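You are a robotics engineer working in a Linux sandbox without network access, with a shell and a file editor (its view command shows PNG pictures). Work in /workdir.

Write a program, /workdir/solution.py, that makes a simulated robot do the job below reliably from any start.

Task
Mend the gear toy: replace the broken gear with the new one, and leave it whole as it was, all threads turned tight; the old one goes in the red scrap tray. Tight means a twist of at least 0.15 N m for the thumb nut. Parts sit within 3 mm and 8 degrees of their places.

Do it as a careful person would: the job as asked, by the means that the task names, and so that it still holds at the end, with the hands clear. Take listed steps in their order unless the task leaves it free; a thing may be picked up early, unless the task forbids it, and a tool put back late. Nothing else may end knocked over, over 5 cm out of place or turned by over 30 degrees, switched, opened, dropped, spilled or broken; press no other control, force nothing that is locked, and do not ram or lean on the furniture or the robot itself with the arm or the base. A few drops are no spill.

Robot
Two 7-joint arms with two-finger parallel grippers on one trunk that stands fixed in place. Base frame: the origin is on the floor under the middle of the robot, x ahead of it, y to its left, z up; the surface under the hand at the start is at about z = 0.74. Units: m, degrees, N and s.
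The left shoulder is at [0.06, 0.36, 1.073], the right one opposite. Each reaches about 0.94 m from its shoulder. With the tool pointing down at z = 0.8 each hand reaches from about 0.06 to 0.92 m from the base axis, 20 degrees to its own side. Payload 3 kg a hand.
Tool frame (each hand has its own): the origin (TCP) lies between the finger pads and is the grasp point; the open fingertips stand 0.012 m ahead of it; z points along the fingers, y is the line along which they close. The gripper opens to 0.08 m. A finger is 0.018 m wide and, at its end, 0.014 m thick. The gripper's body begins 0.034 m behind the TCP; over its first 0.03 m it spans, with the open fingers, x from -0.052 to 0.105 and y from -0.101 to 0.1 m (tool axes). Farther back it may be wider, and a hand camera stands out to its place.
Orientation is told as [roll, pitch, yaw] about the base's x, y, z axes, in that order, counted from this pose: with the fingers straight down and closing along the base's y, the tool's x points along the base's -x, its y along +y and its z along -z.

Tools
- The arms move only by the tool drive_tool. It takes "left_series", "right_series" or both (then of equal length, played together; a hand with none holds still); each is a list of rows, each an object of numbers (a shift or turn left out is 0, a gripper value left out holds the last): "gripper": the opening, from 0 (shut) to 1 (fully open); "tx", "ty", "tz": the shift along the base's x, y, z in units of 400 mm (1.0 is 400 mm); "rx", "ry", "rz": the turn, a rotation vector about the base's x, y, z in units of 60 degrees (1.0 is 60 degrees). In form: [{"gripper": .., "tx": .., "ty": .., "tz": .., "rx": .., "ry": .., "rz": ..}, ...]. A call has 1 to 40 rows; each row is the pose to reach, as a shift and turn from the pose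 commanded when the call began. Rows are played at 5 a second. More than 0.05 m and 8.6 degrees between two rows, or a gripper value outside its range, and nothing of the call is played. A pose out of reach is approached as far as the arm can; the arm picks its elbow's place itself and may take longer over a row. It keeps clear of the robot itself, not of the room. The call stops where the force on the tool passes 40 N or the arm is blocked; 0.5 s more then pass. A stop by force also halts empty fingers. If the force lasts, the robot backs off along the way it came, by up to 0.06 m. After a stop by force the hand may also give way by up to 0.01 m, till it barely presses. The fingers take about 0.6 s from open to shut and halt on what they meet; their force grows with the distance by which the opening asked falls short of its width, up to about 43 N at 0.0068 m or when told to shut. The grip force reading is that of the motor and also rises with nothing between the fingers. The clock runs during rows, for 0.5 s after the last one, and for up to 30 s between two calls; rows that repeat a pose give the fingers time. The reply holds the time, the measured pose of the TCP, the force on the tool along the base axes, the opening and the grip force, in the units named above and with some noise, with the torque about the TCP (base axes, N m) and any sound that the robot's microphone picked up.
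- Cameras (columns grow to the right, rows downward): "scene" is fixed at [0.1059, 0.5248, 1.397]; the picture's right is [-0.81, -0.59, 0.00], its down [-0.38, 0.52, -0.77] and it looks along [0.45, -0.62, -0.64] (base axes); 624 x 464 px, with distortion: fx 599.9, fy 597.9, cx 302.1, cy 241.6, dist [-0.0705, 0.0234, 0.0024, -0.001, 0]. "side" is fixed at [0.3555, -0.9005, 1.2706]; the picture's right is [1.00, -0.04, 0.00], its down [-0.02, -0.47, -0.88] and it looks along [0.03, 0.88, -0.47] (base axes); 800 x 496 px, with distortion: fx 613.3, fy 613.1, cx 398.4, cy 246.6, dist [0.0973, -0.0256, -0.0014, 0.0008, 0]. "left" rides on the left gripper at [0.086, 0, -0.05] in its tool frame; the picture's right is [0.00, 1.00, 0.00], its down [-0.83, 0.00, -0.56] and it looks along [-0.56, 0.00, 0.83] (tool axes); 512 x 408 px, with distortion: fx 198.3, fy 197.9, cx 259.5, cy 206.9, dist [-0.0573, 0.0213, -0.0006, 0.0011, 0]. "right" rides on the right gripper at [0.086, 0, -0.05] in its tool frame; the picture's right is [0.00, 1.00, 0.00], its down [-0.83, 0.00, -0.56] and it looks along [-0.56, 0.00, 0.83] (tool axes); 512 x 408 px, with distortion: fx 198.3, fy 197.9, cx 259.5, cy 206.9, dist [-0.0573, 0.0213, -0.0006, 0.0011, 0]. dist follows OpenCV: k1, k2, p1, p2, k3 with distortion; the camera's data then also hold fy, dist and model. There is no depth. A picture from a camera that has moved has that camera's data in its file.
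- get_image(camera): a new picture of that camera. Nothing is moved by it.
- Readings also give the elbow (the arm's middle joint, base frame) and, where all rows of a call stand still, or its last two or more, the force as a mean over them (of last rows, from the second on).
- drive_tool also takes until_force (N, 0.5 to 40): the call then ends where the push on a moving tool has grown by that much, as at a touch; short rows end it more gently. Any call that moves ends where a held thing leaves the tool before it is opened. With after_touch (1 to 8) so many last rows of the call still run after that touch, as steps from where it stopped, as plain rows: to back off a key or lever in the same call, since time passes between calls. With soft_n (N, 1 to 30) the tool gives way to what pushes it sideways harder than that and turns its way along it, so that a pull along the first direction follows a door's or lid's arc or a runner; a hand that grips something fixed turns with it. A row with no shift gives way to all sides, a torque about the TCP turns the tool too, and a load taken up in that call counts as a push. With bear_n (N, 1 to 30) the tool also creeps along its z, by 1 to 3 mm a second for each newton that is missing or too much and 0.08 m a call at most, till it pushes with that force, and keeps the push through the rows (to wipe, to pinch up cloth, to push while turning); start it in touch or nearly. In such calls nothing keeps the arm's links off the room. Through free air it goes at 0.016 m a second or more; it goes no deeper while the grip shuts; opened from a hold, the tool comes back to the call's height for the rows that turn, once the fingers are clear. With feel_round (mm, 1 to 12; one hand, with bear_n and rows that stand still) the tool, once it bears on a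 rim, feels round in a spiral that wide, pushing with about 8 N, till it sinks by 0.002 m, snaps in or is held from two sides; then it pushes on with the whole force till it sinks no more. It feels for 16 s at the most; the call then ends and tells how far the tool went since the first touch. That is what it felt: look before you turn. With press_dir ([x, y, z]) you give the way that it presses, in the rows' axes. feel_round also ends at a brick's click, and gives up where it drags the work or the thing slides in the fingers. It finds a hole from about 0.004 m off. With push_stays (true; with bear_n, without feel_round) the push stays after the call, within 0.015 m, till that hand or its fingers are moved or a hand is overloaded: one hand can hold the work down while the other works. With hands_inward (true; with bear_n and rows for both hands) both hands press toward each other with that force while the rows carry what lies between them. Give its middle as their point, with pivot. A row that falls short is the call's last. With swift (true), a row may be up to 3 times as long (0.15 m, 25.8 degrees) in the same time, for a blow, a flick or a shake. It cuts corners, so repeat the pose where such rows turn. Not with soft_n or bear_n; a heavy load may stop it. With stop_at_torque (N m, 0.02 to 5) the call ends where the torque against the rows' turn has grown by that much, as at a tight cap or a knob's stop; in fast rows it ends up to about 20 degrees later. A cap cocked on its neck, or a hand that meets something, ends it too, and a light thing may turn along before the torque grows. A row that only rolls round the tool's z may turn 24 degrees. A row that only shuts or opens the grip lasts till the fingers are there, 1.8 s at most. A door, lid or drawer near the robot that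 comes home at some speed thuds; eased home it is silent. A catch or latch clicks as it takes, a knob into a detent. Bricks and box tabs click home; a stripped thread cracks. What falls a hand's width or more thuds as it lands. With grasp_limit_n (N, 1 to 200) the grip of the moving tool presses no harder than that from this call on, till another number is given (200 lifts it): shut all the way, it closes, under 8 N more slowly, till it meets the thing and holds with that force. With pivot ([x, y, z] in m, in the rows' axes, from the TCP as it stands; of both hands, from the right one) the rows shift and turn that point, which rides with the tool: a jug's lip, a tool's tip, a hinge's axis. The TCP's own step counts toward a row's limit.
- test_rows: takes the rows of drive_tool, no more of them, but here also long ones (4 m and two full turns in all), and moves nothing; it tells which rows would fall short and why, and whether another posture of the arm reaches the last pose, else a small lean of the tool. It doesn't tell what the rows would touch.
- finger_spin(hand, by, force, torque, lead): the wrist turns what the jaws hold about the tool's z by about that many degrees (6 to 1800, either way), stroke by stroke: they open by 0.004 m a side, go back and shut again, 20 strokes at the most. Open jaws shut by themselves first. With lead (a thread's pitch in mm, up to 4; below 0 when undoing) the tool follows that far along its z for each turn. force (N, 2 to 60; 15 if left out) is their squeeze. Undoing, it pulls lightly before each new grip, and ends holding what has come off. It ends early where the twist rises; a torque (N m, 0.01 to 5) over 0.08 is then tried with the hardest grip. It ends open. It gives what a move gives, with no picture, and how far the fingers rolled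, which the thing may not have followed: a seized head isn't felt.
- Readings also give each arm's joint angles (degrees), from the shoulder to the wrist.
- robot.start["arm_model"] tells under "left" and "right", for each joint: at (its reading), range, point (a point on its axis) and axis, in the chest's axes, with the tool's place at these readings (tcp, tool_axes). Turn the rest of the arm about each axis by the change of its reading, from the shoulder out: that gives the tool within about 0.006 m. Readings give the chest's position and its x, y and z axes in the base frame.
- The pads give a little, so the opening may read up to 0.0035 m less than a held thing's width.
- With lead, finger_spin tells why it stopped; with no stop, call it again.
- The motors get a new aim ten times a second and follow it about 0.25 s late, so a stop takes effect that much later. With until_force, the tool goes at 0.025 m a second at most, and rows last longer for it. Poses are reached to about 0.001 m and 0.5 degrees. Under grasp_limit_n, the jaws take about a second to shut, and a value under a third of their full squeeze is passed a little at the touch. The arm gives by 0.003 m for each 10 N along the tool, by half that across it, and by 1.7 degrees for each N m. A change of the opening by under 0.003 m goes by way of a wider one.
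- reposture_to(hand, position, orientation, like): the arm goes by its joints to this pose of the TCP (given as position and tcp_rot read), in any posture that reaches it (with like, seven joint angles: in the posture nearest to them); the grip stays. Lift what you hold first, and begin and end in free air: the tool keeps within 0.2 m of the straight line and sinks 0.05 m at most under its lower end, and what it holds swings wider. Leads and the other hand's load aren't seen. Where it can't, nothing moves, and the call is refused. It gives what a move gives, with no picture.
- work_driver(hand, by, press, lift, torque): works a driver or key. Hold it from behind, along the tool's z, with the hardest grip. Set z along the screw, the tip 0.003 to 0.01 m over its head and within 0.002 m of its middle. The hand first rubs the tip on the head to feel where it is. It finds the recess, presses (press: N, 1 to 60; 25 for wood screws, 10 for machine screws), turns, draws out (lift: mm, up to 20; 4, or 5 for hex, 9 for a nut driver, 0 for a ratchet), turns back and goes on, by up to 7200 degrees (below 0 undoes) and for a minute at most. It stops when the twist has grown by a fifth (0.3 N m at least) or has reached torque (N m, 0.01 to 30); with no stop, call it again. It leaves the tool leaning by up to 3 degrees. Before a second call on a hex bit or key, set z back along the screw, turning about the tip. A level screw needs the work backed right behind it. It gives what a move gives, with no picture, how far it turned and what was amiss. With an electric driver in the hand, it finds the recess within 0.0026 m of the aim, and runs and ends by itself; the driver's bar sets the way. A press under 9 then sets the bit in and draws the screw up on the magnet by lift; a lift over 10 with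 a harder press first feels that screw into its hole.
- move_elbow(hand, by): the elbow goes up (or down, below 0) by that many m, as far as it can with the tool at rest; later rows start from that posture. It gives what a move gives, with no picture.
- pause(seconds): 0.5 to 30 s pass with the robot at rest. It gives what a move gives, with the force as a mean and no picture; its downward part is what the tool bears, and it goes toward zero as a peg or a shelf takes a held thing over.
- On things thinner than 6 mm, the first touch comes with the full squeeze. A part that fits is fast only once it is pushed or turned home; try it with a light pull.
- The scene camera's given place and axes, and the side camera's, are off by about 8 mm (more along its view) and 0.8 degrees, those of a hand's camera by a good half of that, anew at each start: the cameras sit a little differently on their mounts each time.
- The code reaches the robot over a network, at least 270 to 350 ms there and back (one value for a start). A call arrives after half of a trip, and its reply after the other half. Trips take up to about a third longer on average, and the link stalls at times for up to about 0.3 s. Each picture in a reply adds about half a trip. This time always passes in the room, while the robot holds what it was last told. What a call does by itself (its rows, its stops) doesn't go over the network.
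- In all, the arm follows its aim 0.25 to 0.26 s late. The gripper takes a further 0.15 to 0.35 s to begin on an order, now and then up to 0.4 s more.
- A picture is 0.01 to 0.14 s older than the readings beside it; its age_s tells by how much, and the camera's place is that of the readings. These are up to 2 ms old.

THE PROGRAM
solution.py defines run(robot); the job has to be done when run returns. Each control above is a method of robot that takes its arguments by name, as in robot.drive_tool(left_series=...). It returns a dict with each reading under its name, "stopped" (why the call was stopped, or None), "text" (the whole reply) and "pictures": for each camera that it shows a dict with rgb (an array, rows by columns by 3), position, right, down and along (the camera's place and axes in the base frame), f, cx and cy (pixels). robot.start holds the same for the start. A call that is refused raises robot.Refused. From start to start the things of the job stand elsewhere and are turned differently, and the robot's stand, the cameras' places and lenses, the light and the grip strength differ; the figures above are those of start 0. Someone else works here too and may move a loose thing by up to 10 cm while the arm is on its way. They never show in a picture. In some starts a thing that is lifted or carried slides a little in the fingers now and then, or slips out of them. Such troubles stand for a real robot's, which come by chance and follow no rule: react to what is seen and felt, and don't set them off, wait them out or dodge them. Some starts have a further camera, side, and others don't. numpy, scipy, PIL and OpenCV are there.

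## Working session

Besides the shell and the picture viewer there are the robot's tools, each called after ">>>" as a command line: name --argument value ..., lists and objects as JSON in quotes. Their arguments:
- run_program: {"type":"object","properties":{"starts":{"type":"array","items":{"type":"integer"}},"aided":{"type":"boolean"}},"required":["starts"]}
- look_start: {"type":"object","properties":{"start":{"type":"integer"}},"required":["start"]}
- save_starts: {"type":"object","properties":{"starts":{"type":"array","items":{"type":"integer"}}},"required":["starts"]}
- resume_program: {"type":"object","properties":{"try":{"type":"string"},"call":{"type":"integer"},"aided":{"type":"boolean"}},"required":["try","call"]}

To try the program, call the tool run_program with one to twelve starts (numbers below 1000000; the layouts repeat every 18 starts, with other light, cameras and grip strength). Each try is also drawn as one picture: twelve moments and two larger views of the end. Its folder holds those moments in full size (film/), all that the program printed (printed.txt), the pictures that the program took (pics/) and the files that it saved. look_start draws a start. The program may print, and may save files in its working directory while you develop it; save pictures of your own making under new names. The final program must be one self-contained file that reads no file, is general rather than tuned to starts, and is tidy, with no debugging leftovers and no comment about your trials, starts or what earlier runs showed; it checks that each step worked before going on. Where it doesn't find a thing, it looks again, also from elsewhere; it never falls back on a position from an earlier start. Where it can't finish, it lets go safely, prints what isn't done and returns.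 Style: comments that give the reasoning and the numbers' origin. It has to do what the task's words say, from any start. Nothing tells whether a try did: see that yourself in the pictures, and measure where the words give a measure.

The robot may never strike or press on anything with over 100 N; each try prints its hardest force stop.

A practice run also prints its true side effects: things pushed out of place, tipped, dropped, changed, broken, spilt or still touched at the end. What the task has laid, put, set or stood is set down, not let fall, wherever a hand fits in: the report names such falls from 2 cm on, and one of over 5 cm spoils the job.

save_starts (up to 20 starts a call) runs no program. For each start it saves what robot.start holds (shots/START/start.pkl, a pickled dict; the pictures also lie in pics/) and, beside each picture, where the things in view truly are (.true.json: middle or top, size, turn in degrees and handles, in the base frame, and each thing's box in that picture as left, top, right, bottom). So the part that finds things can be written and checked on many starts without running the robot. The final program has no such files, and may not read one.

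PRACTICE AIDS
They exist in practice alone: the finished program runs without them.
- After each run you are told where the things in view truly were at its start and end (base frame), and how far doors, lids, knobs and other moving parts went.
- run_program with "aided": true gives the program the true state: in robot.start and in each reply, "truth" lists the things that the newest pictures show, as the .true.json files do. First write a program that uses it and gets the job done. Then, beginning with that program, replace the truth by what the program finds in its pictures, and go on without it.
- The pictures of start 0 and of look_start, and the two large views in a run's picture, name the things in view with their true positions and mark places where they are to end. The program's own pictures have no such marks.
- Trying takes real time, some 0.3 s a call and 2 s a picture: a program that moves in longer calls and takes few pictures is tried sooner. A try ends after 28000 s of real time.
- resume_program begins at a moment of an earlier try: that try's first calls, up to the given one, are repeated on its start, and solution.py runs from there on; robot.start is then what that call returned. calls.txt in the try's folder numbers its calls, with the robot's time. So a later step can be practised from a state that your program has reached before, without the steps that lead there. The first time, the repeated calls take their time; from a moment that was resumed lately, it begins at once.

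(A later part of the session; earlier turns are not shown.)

```bash
cd /workdir; cat dev/src/p6_bench.py
```

```text
# ---------------------------------------------------------------------------
# The work bench: keeping track of the things, and handling any one of them.
# ---------------------------------------------------------------------------

# With this share of its outline on clear edges a thing counts as seen, and as surely seen.
SEEN, SURE = 0.25, 0.5
HOVER = 0.045  # from this far behind its grip, a thing shows whole in front of the fingers
CARRY_FORCE = 25  # N; some fifty times the weight of any part


def cheapest(choices):
    """Of tuples that begin with a cost, the one with the least."""
    return min(choices, key=lambda choice: choice[0], default=(np.inf,))


def likeliest(choices):
    """Of tuples that begin with a score, the one with the highest."""
    return max(choices, key=lambda choice: choice[0])


class Bench:
    def __init__(self, robot):
        readings = dict(robot.start)
        self.hands = [Hand(robot, side, readings) for side in ("left", "right")]
        self.table = None
        self.toy = Thing("toy", BASE, 360)
        self.tray = Thing("scrap tray", TRAY, 180)
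        # The seats' headings are first guesses; they are measured on the toy.
        self.flower = Part("flower wheel", FLOWER, 72, level((0.042, 0, 0.048), 15), 11, 39.5)
        self.crank = Part("crank", CRANK, 360, level((-0.042, 0, 0.048), 15), 11, 19.5, False)
        self.nuts = [Part("thumb nut", NUT, 0, shift(x, 0, 0.045), 11, 15.5)
                     for x in (-0.084, 0.084)]
        self.cover = Part("cover", COVER, 180, shift(z=0.041), 18, 13.5, False)
        self.old_gear, self.new_gear = (
            Part(name, big_gear(colour), 22.5, shift(z=0.019), 14, 20.5)
            for name, colour in (("broken gear", "cream"), ("new gear", "orange")))
        self.small_gears = [Part(name, small_gear(colour), 30, level((x, 0, 0.019), 15))
                            for name, colour, x in (("crank gear", "red", -0.042),
                                                    ("flower gear", "blue", 0.042))]
        self.parts = [*self.small_gears, self.old_gear, self.cover, *self.nuts,
                      self.crank, self.flower]
        for part in self.parts:
            part.carrier, part.local = self.toy, part.seat
        self.parts.append(self.new_gear)
        self.lost = []  # things that have to be looked for before the work goes on

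    def things(self, but=None):
        """All whose place is known, but for one thing and what rides on it."""
        return [thing for thing in [self.toy, self.tray, *self.parts]
                if thing.local is not None and but not in (thing, thing.carrier or thing)
                and (thing.carrier is not self.toy or self.toy.local is not None)]

    def held_by(self, hand):
        return next((part for part in self.parts if part.carrier is hand), None)

    def other(self, hand):
        return self.hands[hand is self.hands[0]]

    def nearest_hand(self, point):
        """The hand that has a point most nearly in the middle of its reach; a free one first."""
        return min(self.hands,
                   key=lambda hand: abs(hand.polar(point)[0] - 0.5) + bool(self.held_by(hand)))

    # Looking

    def looks(self, thing):
        """A thing's shape, with the parts on it that help to place it and those that hide it."""
        marks = [*self.nuts, self.crank, self.flower]
        if self.cover.carrier is not self.toy:
            marks += self.small_gears
        shape = list(thing.shape)
        for part in self.parts:
            if part.carrier is thing:
                shape += moved(part.shape, part.local, part in marks)
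        for part in self.parts:
            if isinstance(part.carrier, Hand) and part is not thing and thing.local is not None:
                shape += moved(part.shape, inverse(thing.pose) @ part.pose, False)
        return shape

    def in_the_way(self, thing=None):
        """The solids of the other things; for a part, which may lie on them, only those like it."""
        mistaken = [None] + [colour for colour, _ in thing.shape] if thing in self.parts else None
        return [solid for other in self.things(but=thing)
                for colour, solids in moved(other.shape, other.pose)
                if not mistaken or colour in mistaken for solid in solids]

    def sightings(self, views, thing, area, height=MAT):
        """Where in an area a level thing may stand, as (share of outline, pose, colour match)."""
        shape = self.looks(thing)
        found = []
        for match, guess in likely_poses(views, shape, height, thing.period or 10, area,
                                         self.in_the_way(thing)):
            if thing.local is not None:
                # Of the headings that look alike, the one nearest to the last is taken.
                change = heading(guess) - heading(thing.pose)
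                period = 180 if thing is self.toy else thing.period or 1
                guess = spun(guess, wrap(change, period) - change)
            if match > 0.12:
                share, pose = likeliest(settle([view], shape, guess, thing.sliding)
                                        for view in views)
                found.append((share, pose if share >= SEEN else guess, match))
        return found

    def measure(self, view, thing):
        """Correct a thing's pose by a picture from nearby; tells whether it was seen."""
        if tilt(thing.pose) > 1:
            return self.refine(view, thing, (2, 2, 2, 0, 0, 0))
        fits = [settle([view], self.looks(thing), thing.pose, thing.sliding)]
        if fits[0][0] < SURE or apart(fits[0][1], thing.pose) > 4 * MM:
            fits += self.sightings([view], thing, cells_near(thing.pose, 0.11), thing.pose[2, 3])
        share, pose = likeliest(fits)[:2]
        # A part that fits poorly and isn't where it should be has probably tipped over.
        doubtful = thing in self.parts and apart(pose, thing.pose) > 3 * MM
        if share < (SURE if doubtful else SEEN):
            return False
        thing.put(pose, thing.carrier)
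        return True

    def refine(self, view, thing, spread):
        """Correct by a picture the pose of a thing that can only have moved a little."""
        share, pose = settle([view], self.looks(thing), thing.pose, spread)
        if share >= SEEN:
            thing.put(pose, thing.carrier)
        return share >= SEEN

    def views_round(self, point):
        """Pictures of a point from three sides, as far as there is room for the hand."""
        hand, obstacles = self.nearest_hand(point), self.obstacles()
        radius, direction = hand.polar(point)
        views = []
        for wrist in np.array([115, 0, -115]) * (np.sign(hand.wrist(hand.pose)) or 1):
            poses = [tool_pose(stand, hand.yaw_at(stand, wrist)) for stand in
                     (hand.point_at(radius + off, direction, MAT + 0.115)
                      for off in (0, -0.03, 0.03, -0.06, 0.06, -0.1, 0.1))]
            cost, pose = cheapest((self.awkwardness(hand, pose, 0.08, obstacles) + 0.5 * k, pose)
                                  for k, pose in enumerate(poses))
            if cost < 9:
                self.travel(hand, pose, 0.08)
                views.append(hand.look())
        return views

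    def lie_of(self, views, part, near):
        """How a part lies near a pose, any way up, as (share of outline, pose)."""
        # A part that fits nearly as well standing as tipped is taken to stand.
        fits = [(0, near)]
        for height in (MAT, TABLE):
            for _, guess, _ in self.sightings(views, part, cells_near(near, 0.06), height):
                share, pose = settle(views, part.shape, guess, part.sliding)
                fits.append((1.15 * share, pose))
        guesses = tumbled_poses(views, part.shape, part.period, place(near), self.in_the_way(part))
        for guess in guesses + [likeliest(fits)[1]]:
            share, pose = settle(views, part.shape, guess, part.tumbling)
            if carried(pose, part.skin)[:, 2].min() > TABLE - 3 * MM:
                fits.append((share, pose))
        return likeliest(fits)

    def examine(self, part, near):
        """Look closely for a part near a pose; tells whether it was found."""
        views = self.views_round(place(near))
        share, pose = self.lie_of(views, part, near) if len(views) > 1 else (0, near)
        if share < SEEN:
            return False
        # A nut belongs to the toy for as long as it is on its stud.
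        x, y, z = np.abs(place(inverse(self.toy.pose @ part.seat) @ pose))
        if part.carrier is not self.toy or max(x, y, z - part.entry * (part in self.nuts)) > 4 * MM:
            part.put(pose)
        return True

    def overview(self, hand, point):
        """A picture from high up, leaning so that the camera looks nearly straight down."""
        point = hand.within_reach((*point[:2], 1.02))
        self.travel(hand, tool_pose(point, 0, -15), None if self.held_by(hand) else 0.08)
        return hand.look()

    def overviews(self):
        """Pictures of all the table in reach; a picture spans 0.8 m across and 0.6 m ahead."""
        for x, left, right in ((0.42, 0.16, -0.32), (0.54, 0.05, -0.45), (0.4, 0.35, -0.15)):
            yield [self.overview(hand, (x, y)) for hand, y in zip(self.hands, (left, right))]

    def recognise(self, views, thing):
        """Look for a thing all over the table, the likeliest place first; tells if it was found."""
        def promise(sighting):
            share, pose, match = sighting
            return share + match - (0 if thing.local is None else 2 * apart(pose, thing.pose))

        area = self.table.area if self.table else np.ones(CELLS.shape[:2], bool)
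        tried = []
        for share, pose, match in sorted(self.sightings(views, thing, area), key=promise)[::-1]:
            if thing not in self.parts:
                if share + match > 0.5:
                    thing.put(pose)
                    return True
            elif all(apart(pose, other) > 0.04 for other in tried):
                if self.examine(thing, pose):
                    return True
                tried.append(pose)
        return False

    def find(self, thing):
        """Look from above where a thing was last, and then everywhere."""
        if thing.local is not None:
            last = place(thing.pose)
            if self.recognise([self.overview(self.nearest_hand(last), last)], thing):
                return
        if not any(self.recognise(views, thing) for views in self.overviews()):
            raise Trouble(f"the {thing.name} is nowhere to be seen")

    def survey(self):
        """Find the toy, set the cameras right on it, and then find the mat and the other things."""
        views = next((views for views in self.overviews() if self.recognise(views, self.toy)), None)
        if not views:
            raise Trouble("the toy is nowhere to be seen")
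        closer = [view for hand, overview in zip(self.hands[::-1], views[::-1])
                  for view in self.calibrate(hand, overview)]
        for thing in (self.tray, self.new_gear):
            self.table = Table(views + closer, self.toy.pose, self.in_the_way())
            if not self.recognise(views, thing):
                self.find(thing)
        self.table = Table(views + closer, self.toy.pose, self.in_the_way())

    def calibrate(self, hand, overview):
        """Find how the hand's camera sits, from pictures of the toy at three turns of the wrist.

        The overview's other place tells a turn of the camera from one of the toy.
        """
        views = []
        for wrist, along, height in ((0, 0, 0.19), (-115, -0.04, 0.15), (115, 0.04, 0.14)):
            point = hand.within_reach(carried(self.toy.pose, (along, 0, height)))
            self.travel(hand, tool_pose(point, hand.yaw_at(point, wrist)), 0.08)
            views.append(hand.look())
        hand.cast = np.median([view.cast for view in views], axis=0)
        for view in views + [overview]:
            view.balance(hand.cast)
        pose, _ = fit(views, self.looks(self.toy), self.toy.pose,
                      reaches=(20, 14, 10, 7, 5, 4, 3), calibrate=True)
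        for part in (self.crank, self.flower):
            turned, _ = fit(views, part.shape, pose @ part.seat, (0, 0, 0, 0, 0, 30))
            part.local = part.seat = inverse(pose) @ turned
        shape = self.looks(self.toy)
        if min(fit([view], shape, pose, (0.1, 0.1, 0, 0, 0, 0), (2,))[1] for view in views) < SEEN:
            raise Missing(self.toy)
        overview.mount = views[0].mount
        earlier, share = fit([overview], shape, pose)
        unmoved = share >= SEEN and apart(earlier, pose) < 0.008
        pose, _ = fit(views + [overview] * unmoved, shape, pose, reaches=(5, 3, 2, 2),
                      calibrate=True)
        hand.mount = views[0].mount
        self.toy.put(pose)
        return views

    def dropped(self, hand):
        """The part that has fallen out of a hand's fingers, if one has."""
        part = self.held_by(hand)
        if not part or hand.width > part.width / 2:
            return None
        part.put(level((*place(part.pose)[:2], MAT), heading(part.pose)))
        return part

    def check_hold(self, hand, view):
        """Make sure that the hand still has its part, and see how it sits in the fingers."""
        part = self.held_by(hand)
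        if self.dropped(hand):
            raise Missing(part)
        # Between flat pads a part can only slide along them and swing about the closing line.
        # The cover's ends are too far off to tell how it has slid lengthwise.
        spread = (0 if part is self.cover else 1, 0.3, 1, 0.3, 2, 2)
        shape = moved(part.shape, part.local)
        share, tool = settle([view], shape, view.tool, spread)
        if share < SURE:
            slid = likeliest(settle([view], shape, view.tool @ shift(z=slide) @ turn(y=swing),
                                    spread)
                             for slide in (-0.004, 0.004, 0.008) for swing in (-12, 0, 12))
            share, tool = slid if slid[0] > share + 0.1 else (share, tool)
        if share >= SEEN:
            part.local = inverse(view.tool) @ tool @ part.local

    # Getting about

    def obstacles(self, but=None, more=()):
        points = [carried(thing.pose, thing.skin) for thing in self.things(but)
                  if not isinstance(thing.carrier, Hand)]
        around_mat = self.table.others if self.table else np.zeros((0, 3))
        return cKDTree(np.vstack([around_mat, *points, *more]))

    def make_room(self, hand, goal):
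        """Swing the other arm outwards if the way leads near its hand."""
        other = self.other(hand)
        way = np.linspace(place(hand.pose), place(goal), 8)[:, :2]
        if np.linalg.norm(way - place(other.pose)[:2], axis=1).min() > 0.36:
            return
        # Each hand sweeps 0.15 m round its TCP; the rest is for the forearms.
        for direction in other.sign * np.arange(-30, 56, 5):
            point = other.point_at(0.42, direction, max(other.pose[2, 3], 0.93))
            if np.linalg.norm(way - point[:2], axis=1).min() > 0.42 and (
                    other.sign * (point[1] - goal[1, 3]) > 0.25):
                break
        wrist = np.clip(other.wrist(other.pose), -Hand.WRIST_ROOM, Hand.WRIST_ROOM)
        other.follow(other.route(tool_pose(point, other.yaw_at(point, wrist)), point[2], 1))

    def travel(self, hand, goal, opening=None, beside=False):
        """Take the lowest way to a pose that leaves 15 mm of room all round; with a part, slowly.

        With beside, the other hand stays, and this one turns before it sets out.
        """
        if not beside:
            self.make_room(hand, goal)
        points = hand_skin(round(max(hand.width, opening or 0) / MM))
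        part = self.held_by(hand)
        if part:
            points = np.vstack([points, carried(part.local, part.skin)])
        obstacles = self.obstacles()
        lowest = max(hand.pose[2, 3], goal[2, 3])
        ways = []
        for height, turn_at in itertools.product(np.arange(lowest, max(lowest, 0.93) + MM, 0.012),
                                                 (0,) if beside else (0.5, 0, 1)):
            legs = hand.route(goal, height, turn_at, fineness=3)[1:-1]
            swept = np.vstack([carried(pose, points) for leg in legs for pose in leg] or [[0, 0, 1]])
            ways.append((min(clearance(obstacles, swept, 0.015), swept[:, 2].min() - MAT),
                         height, turn_at))
            if ways[-1][0] == 0.015:
                break
        _, height, turn_at = likeliest(ways)
        hand.follow(hand.route(goal, height, turn_at, 0.025 if part else Hand.STEP), opening)

    def come_to(self, hand, thing, pose, opening=None):
        """Bring a hand to a pose in a thing's frame, and see from there that the thing has stayed."""
        for _ in range(3):
            goal = thing.pose @ pose
            if np.isinf(hand.strain(goal)):
                raise Trouble(f"the {thing.name} is out of the {hand.side} hand's reach")
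            self.travel(hand, goal, opening)
            view = hand.look()
            if self.held_by(hand):
                self.check_hold(hand, view)
            if not self.measure(view, thing):
                break
            if apart(goal, thing.pose @ pose) < 0.012:
                return view
            if thing in self.parts:
                raise Trouble(f"the {thing.name} has been moved")  # it may need another grip
        raise Missing(thing)

    # Choosing grips and places

    def awkwardness(self, hand, pose, opening, obstacles):
        """How hard a pose is to reach and how tight; infinite if it can't be taken."""
        strain = hand.strain(pose)
        if np.isinf(strain):
            return strain
        points = carried(pose, hand_skin(round(opening / MM)))
        room, below = clearance(obstacles, points, 0.02), self.table.below(points)
        if below > 3 * MM:
            return np.inf
        clash = max(0.004 - room, 2 * (below - MM), 0)
        return strain + ((0.02 - room) / 0.006) ** 2 + (clash / MM) ** 2

    def effort(self, hand, start, goal):
        """A small cost for the way between two poses, to choose among equals."""
        return apart(start, goal) + abs(hand.wrist(start) - hand.wrist(goal)) / 600

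    def best_grip(self, part, targets=()):
        """The hand, and its pose in the part's frame, that best suit the part and a target."""
        obstacles = self.obstacles(but=part)
        choices = []
        for (grip, width), hand in itertools.product(part.grips(), self.hands):
            start = part.pose @ grip
            cost = (self.awkwardness(hand, start, width + SLACK, obstacles)
                    + self.effort(hand, hand.pose, start))
            if cost > cheapest(choices)[0]:
                continue
            # A grip that doesn't suit the target means setting the part down once more.
            again = 15 * bool(targets) + abs(tool_lean(grip)) / 20 + tilt(part.stance(grip)) / 2
            if targets and part.held_upright(grip):
                again = min(again, self.best_target(hand, part, grip, targets, obstacles)[0])
            choices.append((cost + again, hand, grip, width))
        if np.isinf(cheapest(choices)[0]):
            raise Trouble(f"no hand can take the {part.name}")
        _, hand, grip, part.width = cheapest(choices)
        return hand, grip

    def best_target(self, hand, part, grip, targets, obstacles):
        """Of poses that are all right for a part, the easiest with this grip, with its cost."""
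        return cheapest((self.awkwardness(hand, target @ grip, part.opening, obstacles)
                         + self.effort(hand, part.pose @ grip, target @ grip), target)
                        for target in targets)

    def parking(self, hand, part, grip, keep_clear=()):
        """The nearest pose on the mat with room to set a part down and take it up again."""
        obstacles = self.obstacles(but=part, more=keep_clear)
        room = self.table.room(obstacles.data[obstacles.data[:, 2] < MAT + 0.07])
        spots = CELLS[::5, ::5][room[::5, ::5] > 0.015]
        outline = part.skin[np.unique(np.round(part.skin[:, :2] / 0.006), axis=0,
                                      return_index=True)[1]]
        stance = part.stance(grip)
        regrip = part.grip_pose(min(part.grip_turns, key=lambda yaw: abs(wrap(yaw - tool_yaw(grip)))))
        options = []
        for angle in range(-180, 180, 15):
            yaw = tool_yaw(part.pose @ grip) - tool_yaw(grip) + angle
            gaps = room[cells_of(spots[:, None] + carried(turn(z=yaw), outline)[:, :2])].min(1)
            costs = (10 * np.linalg.norm(spots - place(part.pose)[:2], axis=1) + abs(angle) / 200
                     + (np.maximum(0.035 - gaps, 0) / 0.008) ** 2)
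            options += [(cost, yaw, *spot) for cost, spot in zip(costs[gaps > 0.008],
                                                                 spots[gaps > 0.008])]
        best = np.inf, None
        for cost, yaw, x, y in sorted(options):
            if cost > best[0]:
                break
            pose = level((x, y, MAT), yaw)
            cost += self.effort(hand, part.pose @ grip, pose @ stance @ grip)
            for tool in (pose @ stance @ grip, pose @ regrip):
                if cost + hand.strain(tool) >= best[0]:
                    break
                cost += self.awkwardness(hand, tool, part.opening, obstacles)
            else:
                best = cheapest([best, (cost, pose @ stance)])
        return best

    # Handling

    def take(self, hand, part, force=CARRY_FORCE, grip=FINGERS_DOWN):
        """Shut the fingers on a part, which they centre; gives its pose in the tool frame."""
        hand.shut(force)
        if abs(hand.width - part.width) > 0.0045:
            hand.open(part.opening)
            hand.back_off(HOVER)
            raise Missing(part)
        local = inverse(hand.pose) @ part.pose
        return shift(y=-(local @ grip)[1, 3]) @ local

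    def reach_for(self, hand, part, grip, force=CARRY_FORCE):
        """Go to a part, look at it, or at the toy that it sits in, and grip it."""
        seen = self.toy if part.carrier is self.toy else part
        self.come_to(hand, seen, inverse(seen.pose) @ part.pose @ backed(grip, HOVER), part.opening)
        hand.approach(part.pose @ grip)
        return self.take(hand, part, force, grip)

    def lift(self, hand, part, grip):
        """Take a loose part and lift it straight off; if it drags the toy along, put it back."""
        local = self.reach_for(hand, part, grip)
        start = hand.pose
        if hand.rise(part.entry + 0.006, 0.005, until_force=3):
            hand.glide(start, 0.005, until_force=5)
            raise Trouble(f"the {part.name} didn't come up")
        part.carrier, part.local = hand, local

    def pick_up(self, part, targets=()):
        """Get a loose part into a hand, if possible one that can take it to one of the targets."""
        if not isinstance(part.carrier, Hand):
            hand, grip = self.best_grip(part, targets)
            self.lift(hand, part, grip)
        return part.carrier

    def pick_up_for(self, part, targets):
        """Get a part upright into a hand; gives the hand and the target that it can reach best."""
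        for _ in range(3):
            hand = self.pick_up(part, targets)
            grip = inverse(part.local)
            cost, target = self.best_target(hand, part, grip, targets, self.obstacles())
            if np.isfinite(cost) and part.held_upright(grip):
                return hand, target
            self.park(part)
        raise Trouble(f"no grip takes the {part.name} where it has to go")

    def set_down(self, hand, part, pose, carrier=None):
        """Lower a part from over a pose until it stands, let go, and see that it stays upright."""
        goal = pose @ inverse(part.local)
        hand.glide(raised(goal, 0.005), 0.005, until_force=3)
        touched = hand.push_down(0.02, 2)
        if not touched or hand.pose[2, 3] > goal[2, 3] + 0.008:
            hand.rise(0.03)
            self.table.rule_out(pose)
            raise Trouble(f"the {part.name} found no footing")
        floor = carried(pose, part.skin)[:, 2].min() if tilt(pose) > 1 else pose[2, 3]
        yaw = tool_yaw(hand.pose) - tool_yaw(inverse(part.local))
        part.put(level((*place(part.pose)[:2], floor), yaw), carrier)
        hand.open(part.opening)
        hand.back_off(HOVER)
        if not self.measure(hand.look(), part):
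            raise Missing(part)

    def park(self, part, keep_clear=()):
        """Stand a loose part on the mat, out of the way, unless it stands so already."""
        if part.carrier is None and tilt(part.pose) < 1 and part.pose[2, 3] < MAT + MM:
            obstacles = self.obstacles(but=part, more=keep_clear)
            if clearance(obstacles, carried(part.pose, part.skin), 0.02) > 0.008:
                return
        hand = self.pick_up(part)
        cost, pose = self.parking(hand, part, inverse(part.local), keep_clear)
        if np.isinf(cost):
            raise Trouble(f"there is no room for the {part.name}")
        self.travel(hand, raised(pose @ inverse(part.local), 0.02))
        self.check_hold(hand, hand.look())
        self.set_down(hand, part, pose)

    def clear_hands(self):
        """Let go of whatever is fixed to the toy, lift both hands off, and note what has fallen."""
        for hand in self.hands:
            if self.held_by(hand):
                hand.drive([row()] * 4)  # empty fingers take this long to shut
                self.lost += filter(None, [self.dropped(hand)])
            elif hand.squeezing:
                hand.open(hand.width + 0.008)
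            if hand.pose[2, 3] < MAT + 0.12:
                hand.rise(MAT + 0.13 - hand.pose[2, 3])
```

```bash
cd /workdir; cat dev/src/p7_job.py dev/src/p2_shapes.py
```

```text
# ---------------------------------------------------------------------------
# The job. Each step goes on from wherever its part is, so it can be tried again.
# ---------------------------------------------------------------------------

DOWN = [0, 0, -1]
PITCH = 1 * MM  # of the M6 studs
THREAD = 6 * MM  # a nut has six turns to run from the thread's start to the cover
STROKE = 2 * Hand.WRIST_ROOM
CLIMB = PITCH * STROKE / 360
NUT_OPENING = 0.033  # wider fingers would catch on the cover's ribs as the wrist turns back


class Job(Bench):
    def steps(self):
        """What there is to do, in the order of the leaflet: first backwards, then forwards."""
        steps = [("find the things", self.survey)]
        steps += [(f"pull off the {part.name}", self.pull_off, part)
                  for part in (self.flower, self.crank)]
        steps += [("unscrew a thumb nut", self.unscrew, nut) for nut in self.nuts[::-1]]
        steps += [("lift off the cover", self.uncover),
                  ("put the broken gear in the tray", self.scrap),
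                  ("fit the new gear", self.fit_gear),
                  ("put the cover back", self.fit_cover)]
        steps += [("screw a thumb nut tight", self.screw_on, nut) for nut in self.nuts]
        steps += [(f"push the {part.name} home", self.push_on, part)
                  for part in (self.crank, self.flower)]
        return steps + [("look the toy over", self.look_over)]

    def attempt(self, step, *arguments):
        """Do a step; after a trouble, lift the hands, look for what is missing and try again."""
        for tries_left in range(7, -1, -1):
            try:
                while self.lost:
                    self.find(self.lost[0])
                    del self.lost[0]
                return step(*arguments)
            except Trouble as trouble:
                if not tries_left:
                    raise
                print(f"Trying again: {trouble}.")
                if isinstance(trouble, Missing) and trouble.thing not in self.lost:
                    self.lost.append(trouble.thing)
                self.clear_hands()

    def let_go(self):
        """Set down what the hands hold and move them clear."""
        self.clear_hands()
        for part in self.parts:
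            if isinstance(part.carrier, Hand):
                self.park(part)
        self.withdraw()

    def withdraw(self):
        for hand in self.hands:
            hand.rise(max(0.98 - hand.pose[2, 3], 0), Hand.STEP)

    # Taking the toy apart

    def pulling(self, part):
        """For pulling off the crank or flower: the puller, and in the toy's frame both tools.

        Their catches hold more than the toy weighs, so the other hand presses on the other
        shaft, 84 mm away. The hands only fit side by side when they lean apart.
        """
        end = np.sign(part.seat[0, 3])
        puller = self.hands[int(end * self.toy.pose[1, 0] < 0)]
        # The leaning fingertips bear on the crank's hub, or on the cover astride the bare shaft.
        height = 0.089 if part is self.flower else 0.060
        for lean in (32, 30, 28, 26):
            press = tool_pose((-end * 0.042, 0, height), 90 - 90 * end, lean)
            if np.isfinite(self.other(puller).strain(self.toy.pose @ press)):
                break
        yaw = 0 if part is self.crank else 180 - heading(part.seat)
        grip = part.seat @ part.grip_pose(yaw, 50 - lean)
        if part is self.flower:
            grip = raised(grip, 2.5 * MM)  # the leaning pads' corners have to clear the petals
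        return puller, grip, press

    def pull_off(self, part):
        if part.carrier is self.toy:
            puller, _, press = self.pulling(part)
            holder = self.other(puller)
            opening = 0 if part is self.flower else 0.015
            self.come_to(holder, self.toy, tool_pose((press[0, 3], 0, 0.14), tool_yaw(press)), 0.08)
            press = self.toy.pose @ press
            self.travel(holder, raised(press, 0.04), opening)
            holder.approach(raised(press, 0.005))
            if not holder.push_down(0.009, 3):
                raise Missing(self.toy)
            holder.drive([row()] * 5, bear_n=20, press_dir=DOWN, push_stays=True)

            self.travel(puller, raised(self.toy.pose @ self.pulling(part)[1], HOVER), part.opening,
                        beside=True)
            self.refine(puller.look(), self.toy, (2, 2, 0, 0, 0, 1))
            puller.approach(self.toy.pose @ self.pulling(part)[1])
            local = self.take(puller, part, 200)
            if puller.rise(0.035, 0.005):
                raise Trouble(f"the {part.name} doesn't come off")
            if puller.width < part.width / 2:
                raise Trouble(f"the fingers slid off the {part.name}")
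            part.carrier, part.local = puller, local
            holder.glide(raised(holder.pose @ shift(z=-0.04), 0.04))
        # The flower mustn't stand where the hands go next.
        tools = self.pulling(self.crank)[1:] if part is self.flower else ()
        self.park(part, [carried(self.toy.pose @ tool, hand_skin(36)) for tool in tools])

    def over_stud(self, nut):
        """Where the TCP turns a nut. It grips a loose one fully, and a seated one by its top."""
        return carried(self.toy.pose @ nut.seat, (0, 0, nut.grip + THREAD))

    def across(self, hand, nut, off):
        """The tool's pose at a nut, closing this many degrees off the toy's width."""
        poses = [tool_pose(self.over_stud(nut), heading(self.toy.pose) + off + flip)
                 for flip in (0, 180)]
        return min(poses, key=lambda pose: abs(hand.wrist(pose)))

    def hand_at(self, nut):
        return min(self.hands, key=lambda hand: hand.strain(self.across(hand, nut, 0))
                   + apart(hand.pose, nut.pose))

    def wrench(self, hand, nut, angle, **options):
        """Turn a seated nut with the hardest grip; gives why the turn was stopped, or None.

        The fingers go 5 mm deeper for it, where they keep clear of the cover's ribs only across
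        the toy. They also bear down, with about 12 N, or the toy would turn on the mat.
        """
        start = self.across(hand, nut, -np.sign(angle) * 25)
        hand.follow(hand.route(start, hand.pose[2, 3], 0), NUT_OPENING)
        hand.approach(raised(start, -0.005))
        self.take(hand, nut, 200)
        hand.drive([row((0, 0, -0.0025)), row((0, 0, -0.005))])
        count = int(abs(angle) / 3)
        stopped = hand.drive([row(swing=(0, 0, angle * (k + 1) / count)) for k in range(count)],
                             **options)
        hand.drive([row(opening=NUT_OPENING)])
        hand.glide(tool_pose(place(start), tool_yaw(hand.pose)))
        return stopped

    def wind_back(self, hand, nut, way):
        """Open and turn the wrist to where a stroke begins; way is 1 to undo and -1 to do up."""
        point = self.over_stud(nut)
        start = tool_pose(point, hand.yaw_at(point, -way * hand.sign * Hand.WRIST_ROOM))
        angle = hand.sign * (hand.wrist(start) - hand.wrist(hand.pose))
        count = int(abs(angle) / Hand.ROLL) + 1
        step = (0, 0, point[2] - hand.pose[2, 3])
        if hand.drive([row(opening=NUT_OPENING)]
                      + [row(step, (0, 0, angle * (k + 1) / count)) for k in range(count)]):
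            raise Trouble("a finger caught on the toy")
        if apart(hand.pose, start) > 1.2 * MM:
            hand.approach(start)

    def stroke(self, hand, nut, way, climb, **options):
        """Turn a nut as far as the wrist goes, with a light grip that can't drag the toy.

        Gives how far along the thread that takes it, and why the turn was stopped, or None.
        """
        self.wind_back(hand, nut, way)
        before = hand.wrist(hand.pose)
        rows = [row((0, 0, climb * share), (0, 0, way * STROKE * share))
                for share in [k / 12 for k in range(1, 13)] + [1]]
        stopped = hand.drive([row(opening=0)] + rows, grasp_limit_n=12, **options)
        if abs(hand.width - nut.width) > 0.003:
            raise Trouble("the thumb nut isn't between the fingers")
        return PITCH * abs(hand.wrist(hand.pose) - before) / 360, stopped

    def run_off(self, nut):
        """Loosen a nut, turn it off its thread and lift it."""
        hand = self.hand_at(nut)
        hover = raised(self.across(hand, nut, -25), HOVER)
        self.come_to(hand, self.toy, inverse(self.toy.pose) @ hover, NUT_OPENING)
        hand.approach(self.across(hand, nut, -25))
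        self.wrench(hand, nut, 54)
        travel = 0
        for _ in range(12):
            travel += self.stroke(hand, nut, 1, np.clip(THREAD - travel, 0, CLIMB))[0]
            if travel > THREAD + 0.2 * MM:
                # A light pull tells whether it is off the thread.
                rest = hand.pose
                local = inverse(rest) @ raised(self.toy.pose @ nut.seat, THREAD)
                if not hand.rise(0.012, 0.002, until_force=2):
                    nut.carrier, nut.local = hand, shift(y=-local[1, 3]) @ local
                    return
                hand.glide(rest)
        raise Trouble("the thumb nut doesn't come off")

    def unscrew(self, nut):
        if nut.carrier is self.toy:
            self.run_off(nut)
        self.park(nut)

    def uncover(self):
        cover = self.cover
        if cover.carrier is self.toy:
            # It is too long to turn far, so the grip has to suit a place on the mat.
            cost, *choice = cheapest(
                (hand.strain(cover.pose @ grip) + self.effort(hand, hand.pose, cover.pose @ grip)
                 + self.parking(hand, cover, grip)[0], hand, grip)
                for hand in self.hands for grip in map(cover.grip_pose, cover.grip_turns)
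                if np.isfinite(hand.strain(cover.pose @ grip)))
            if np.isinf(cost):
                raise Trouble("the cover can't be taken to a free place")
            self.lift(choice[0], cover, choice[1])
        self.park(cover)

    def scrap(self):
        gear = self.old_gear
        inside = inverse(self.tray.pose) @ gear.pose
        if not isinstance(gear.carrier, Hand) and (np.abs(place(inside)) < [0.04, 0.03, 0.02]).all():
            gear.put(gear.pose, self.tray)
            return
        hand, target = self.pick_up_for(gear, [self.tray.pose @ level((0, 0, 0.004), angle)
                                               for angle in range(0, 360, 30)])
        inside = inverse(self.tray.pose) @ target
        self.come_to(hand, self.tray, raised(inside @ inverse(gear.local), HOVER))
        self.set_down(hand, gear, self.tray.pose @ inside, self.tray)

    # Putting it together

    def bring(self, part, angles=(0,), aside=0):
        """Hold a part over its seat, turned by the easiest of the angles; gives the hand.

        The hand looks at the toy from there, or from this far aside if the part is in the way.
        """
        hand, target = self.pick_up_for(part, [spun(self.toy.pose @ part.seat, angle)
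                                               for angle in angles])
        part.seat, grip = inverse(self.toy.pose) @ target, inverse(part.local)
        hovers = [shift(y=side * aside) @ raised(part.seat @ grip, part.entry + 0.025)
                  for side in (-1, 1)]
        obstacles = self.obstacles()
        hover = min(hovers, key=lambda pose: self.effort(hand, hand.pose, self.toy.pose @ pose)
                    + self.awkwardness(hand, self.toy.pose @ pose, part.opening, obstacles))
        return hand, self.come_to(hand, self.toy, hover)

    def gap(self, part):
        """How far a held part is above its seat."""
        return part.pose[2, 3] - (self.toy.pose @ part.seat)[2, 3]

    def lower_on(self, hand, part, force, rest=0):
        """Lower a part on its shafts until it is rest above its seat; feel round if it jams."""
        goal = self.toy.pose @ part.seat @ inverse(part.local)
        hand.glide(raised(goal, part.entry + 0.02))
        hand.approach(raised(goal, part.entry + 0.002))
        hand.push_down(self.gap(part) - rest + 0.004, force)
        for _ in range(2):
            if self.gap(part) < rest + 0.002:
                return
            if part is self.new_gear and self.gap(part) < 0.008:
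                # It is on its pin, but tooth stands on tooth.
                hand.drive([row(swing=(0, 0, angle)) for angle in
                            (2, 4, 6, 8, 4, 0, -2, -4, -6, -8, -4, 0)], bear_n=5, press_dir=DOWN)
            else:
                hand.drive([row()] * 5, bear_n=8, feel_round=2.5, press_dir=DOWN)
            hand.push_down(max(self.gap(part) - rest, 0) + 0.004, force)
        # A part that won't lift off again is on, and has only slid in the fingers.
        if self.gap(part) >= rest + 0.002 and not hand.rise(
                part.entry + 0.01 - self.gap(part), 0.003, until_force=3):
            self.park(part)
            raise Trouble(f"the {part.name} didn't go on")

    def leave(self, hand, part):
        """Let go of a seated part, and see where the toy is after that."""
        part.carrier, part.local = self.toy, part.seat
        hand.open(part.opening)
        hand.rise(HOVER)
        view = hand.look()
        self.measure(view, self.toy)
        return view

    def fit_gear(self):
        gear = self.new_gear
        if gear.carrier is self.toy:
            return  # a closer look has shown that it is in its place after all
        hand, view = self.bring(gear, np.arange(16) * 22.5)
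        # Teeth mesh when 16 times its turn and 12 times a neighbour's add up to half a tooth.
        for small in self.small_gears:
            self.refine(view, small, (0.5, 0.5, 0, 0, 0, 10))
        phase = np.angle(sum(np.exp(1j * np.radians(180 - 12 * heading(small.local)))
                             for small in self.small_gears), deg=True) / 16
        gear.seat = spun(gear.seat, wrap(phase - heading(gear.seat), 22.5))
        self.lower_on(hand, gear, 6)
        if not self.refine(self.leave(hand, gear), gear, (0.5, 0.5, 0, 0, 0, 10)):
            raise Missing(gear)

    def fit_cover(self):
        hand, _ = self.bring(self.cover, aside=0.08)
        self.lower_on(hand, self.cover, 5)
        self.leave(hand, self.cover)

    def screw_on(self, nut):
        if nut.carrier is self.toy:
            self.run_off(nut)  # an earlier attempt has left it somewhere on its thread
        hand, _ = self.bring(nut, range(0, 360, 30))
        self.lower_on(hand, nut, 3, THREAD)
        nut.carrier, nut.local = self.toy, nut.seat
        left = THREAD
        for _ in range(13):
            # Running free, the nut takes about 0.01 N m.
            travel, stopped = self.stroke(hand, nut, -1, -np.clip(left, 0, CLIMB),
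                                          stop_at_torque=0.07)
            left -= travel
            if stopped and left < 1.5 * MM:
                hand.open(NUT_OPENING)
                # 0.15 N m is asked for; the fingers slip over the lobes from about 0.3.
                for torque in (0.25, 0.21):
                    if "torque" in (self.wrench(hand, nut, -72, stop_at_torque=torque) or ""):
                        hand.rise(HOVER)
                        return
        raise Trouble("the thumb nut doesn't get tight")

    def push_on(self, part):
        """Set the crank or flower lightly on its shaft, push it over its catch and tug at it."""
        if part.carrier is self.toy:
            hand, grip = self.best_grip(part)
            self.reach_for(hand, part, grip, 200)
        else:
            hand, _ = self.bring(part)
            hand.shut(200)
            self.lower_on(hand, part, 4, 0.004)
        part.carrier, part.local = self.toy, part.seat
        # The catch takes at about 10 N and has 1.3 mm of play; 2 N is half the toy's weight.
        for force in (18, 25):
            if hand.push_down(0.025, force) and hand.rise(0.005, 0.001, until_force=2):
                hand.push_down(0.01, 8)
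                self.leave(hand, part)
                return
        raise Trouble(f"the {part.name} isn't fast")

    def look_over(self):
        """See from above that the toy stands whole, and move the hands clear."""
        hand = self.nearest_hand(place(self.toy.pose))
        point = hand.within_reach(carried(self.toy.pose, (0, 0, 0.15)))
        above = tool_pose(point, hand.yaw_at(point, -Hand.WRIST_MIDDLE))
        self.come_to(hand, self.toy, inverse(self.toy.pose) @ above, 0.08)
        self.withdraw()


def run(robot):
    job = Job(robot)
    steps = job.steps()
    for index, (_, *step) in enumerate(steps):
        try:
            job.attempt(*step)
        except Trouble as trouble:
            print(f"Giving up: {trouble}. Not done: {'; '.join(step[0] for step in steps[index:])}.")
            try:
                job.let_go()
            except Trouble as further:
                print(f"The hands may not be clear: {further}.")
            return
    print("The toy is mended, and the broken gear is in the scrap tray.")
# ---------------------------------------------------------------------------
# The things, as unions of convex solids. Sizes are in mm, measured in pictures
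# and between the fingers. Each thing's origin is the middle of its underside.
# The toy's x runs from the crank's end to the flower's end.
# ---------------------------------------------------------------------------

def ring(radius, z, x=0.0, y=0.0, corners=24):
    angle = np.arange(corners) * 2 * np.pi / corners
    return np.c_[x + radius * np.cos(angle), y + radius * np.sin(angle), np.full(corners, z)]


def lathe(profile, x=0.0, y=0.0):
    """A round solid from pairs of radius and height."""
    return np.vstack([ring(radius, z, x, y) for radius, z in profile]) * MM


def rod(radius, bottom, top, x=0.0, y=0.0):
    return lathe([(radius, bottom), (radius, top)], x, y)


def block(xs, ys, zs):
    return np.array(list(itertools.product(xs, ys, zs))) * MM


def slab(length, width, corner, profile):
    """A plate with round corners; the profile gives pairs of inset and height."""
    return np.vstack([lathe([(corner - inset, z) for inset, z in profile],
                            i * (length / 2 - corner), j * (width / 2 - corner))
                      for i in (-1, 1) for j in (-1, 1)])


def ellipsoid(radii, centre):
    steps = np.radians(np.arange(-90, 91, 22.5))
    ball = np.vstack([ring(np.cos(a), np.sin(a), corners=16) for a in steps])
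    return (ball * radii + centre) * MM


def around(solid, count):
    return [carried(turn(z=360 * k / count), solid) for k in range(count)]


def toothed(count, root, tip, half_widths):
    """A gear's disc with one tooth along x; the widths are at its root, middle and tip."""
    radii = (root - 1, (root + tip) / 2, tip)
    tooth = np.vstack([block([r], [-half, half], [0, 5.6]) for r, half in zip(radii, half_widths)])
    return [rod(root, 0, 5.6)] + around(tooth, count)


def moved(shape, pose, colour=True):
    """The shape at another pose; without colour it only hides what is behind it."""
    return [(name if colour else None, [carried(pose, solid) for solid in solids])
            for name, solids in shape]


def solids_of(shape):
    return [solid for _, solids in shape for solid in solids]


def small_gear(colour):
    return [(colour, toothed(12, 14.6, 20.2, (2.27, 2.12, 1.05))
             + [rod(6.3, 0, 21), rod(5.1, 0, 29), lathe([(3.5, 0), (3.5, 38.4), (2.5, 39.4)])])]


def big_gear(colour):
    return [(colour, toothed(16, 20.1, 26.3, (2.24, 1.61, 0.72)) + [rod(8.6, 0, 20)])]


# A shape lists (colour, solids) from the bottom up, so that later ones hide earlier ones.
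BASE = [("green", [slab(209.3, 99.2, 3.8, [(1.1, -0.3), (0, 2.4), (0, 14), (1.1, 16.7),
                                           (3.8, 17.8)])]),
        (None, [solid for x in (-84, 84) for solid in (rod(9, 17, 41, x), rod(3, 41, 56, x))])]
COVER = [("clear", [block([-100, 100], [-26.7, 26.7], [0, 4])]
          + [block([-55, 55], [side * 24.2, side * 26.7], [0, 11]) for side in (-1, 1)])]
NUT = [("black", [lathe([(9.5, 0.4), (12.65, 3), (12.65, 13.2)])])]
CRANK = [("red", [rod(10.7, 0.4, 25.6), block([0, 31.4], [-6.5, 6.5], [20.5, 25])]),
         ("yellow", [lathe([(6, 25.5), (7.45, 37), (7.15, 41.5), (5, 44)], 25)])]
FLOWER = [("pink", [rod(7, 0, 21)] + around(ellipsoid([13.2, 13.6, 4.7], [21.5, 0, 21]), 5)),
          ("yellow", [lathe([(10.4, 23.2), (10.6, 31.6), (10.3, 35.4), (8.4, 37.6)])])]
TRAY = [("red", [block([-58, 58], [-48, 48], [0, 4])]
         + [block([-58, 58], [side * 46, side * 49], [0, 24]) for side in (-1, 1)]
         + [block([side * 56, side * 59], [-48, 48], [0, 24]) for side in (-1, 1)])]


def pads(opening):
    """The black finger pads in the tool frame: a block each, with a round boss inside."""
    half = opening / MM / 2
    boss = lathe([(6.4, half), (7.5, half + 1.85)], y=6)[:, [0, 2, 1]]
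    pad = block([-10.7, 8.4], [half + 0.85, half + 9.45], [-4.2, 9.95])
    return [("black", [solid * [1, side, 1] for solid in (pad, boss) for side in (-1, 1)])]


def finger_solids(opening):
    """Pads and links in the tool frame, a little larger than they are."""
    half = opening / MM / 2
    solids = []
    for side in (-1, 1):
        pad = block([-10, 10], [side * (half - 0.5), side * (half + 16)], [-12, 13.5])
        link = np.vstack([block([-11, 11], [side * (half + 4), side * (half + 17)], [-4]),
                          block([-20, 20], [side * (half + 10), side * (half + 50)], [-34])])
        solids += [pad, link]
    return solids
```

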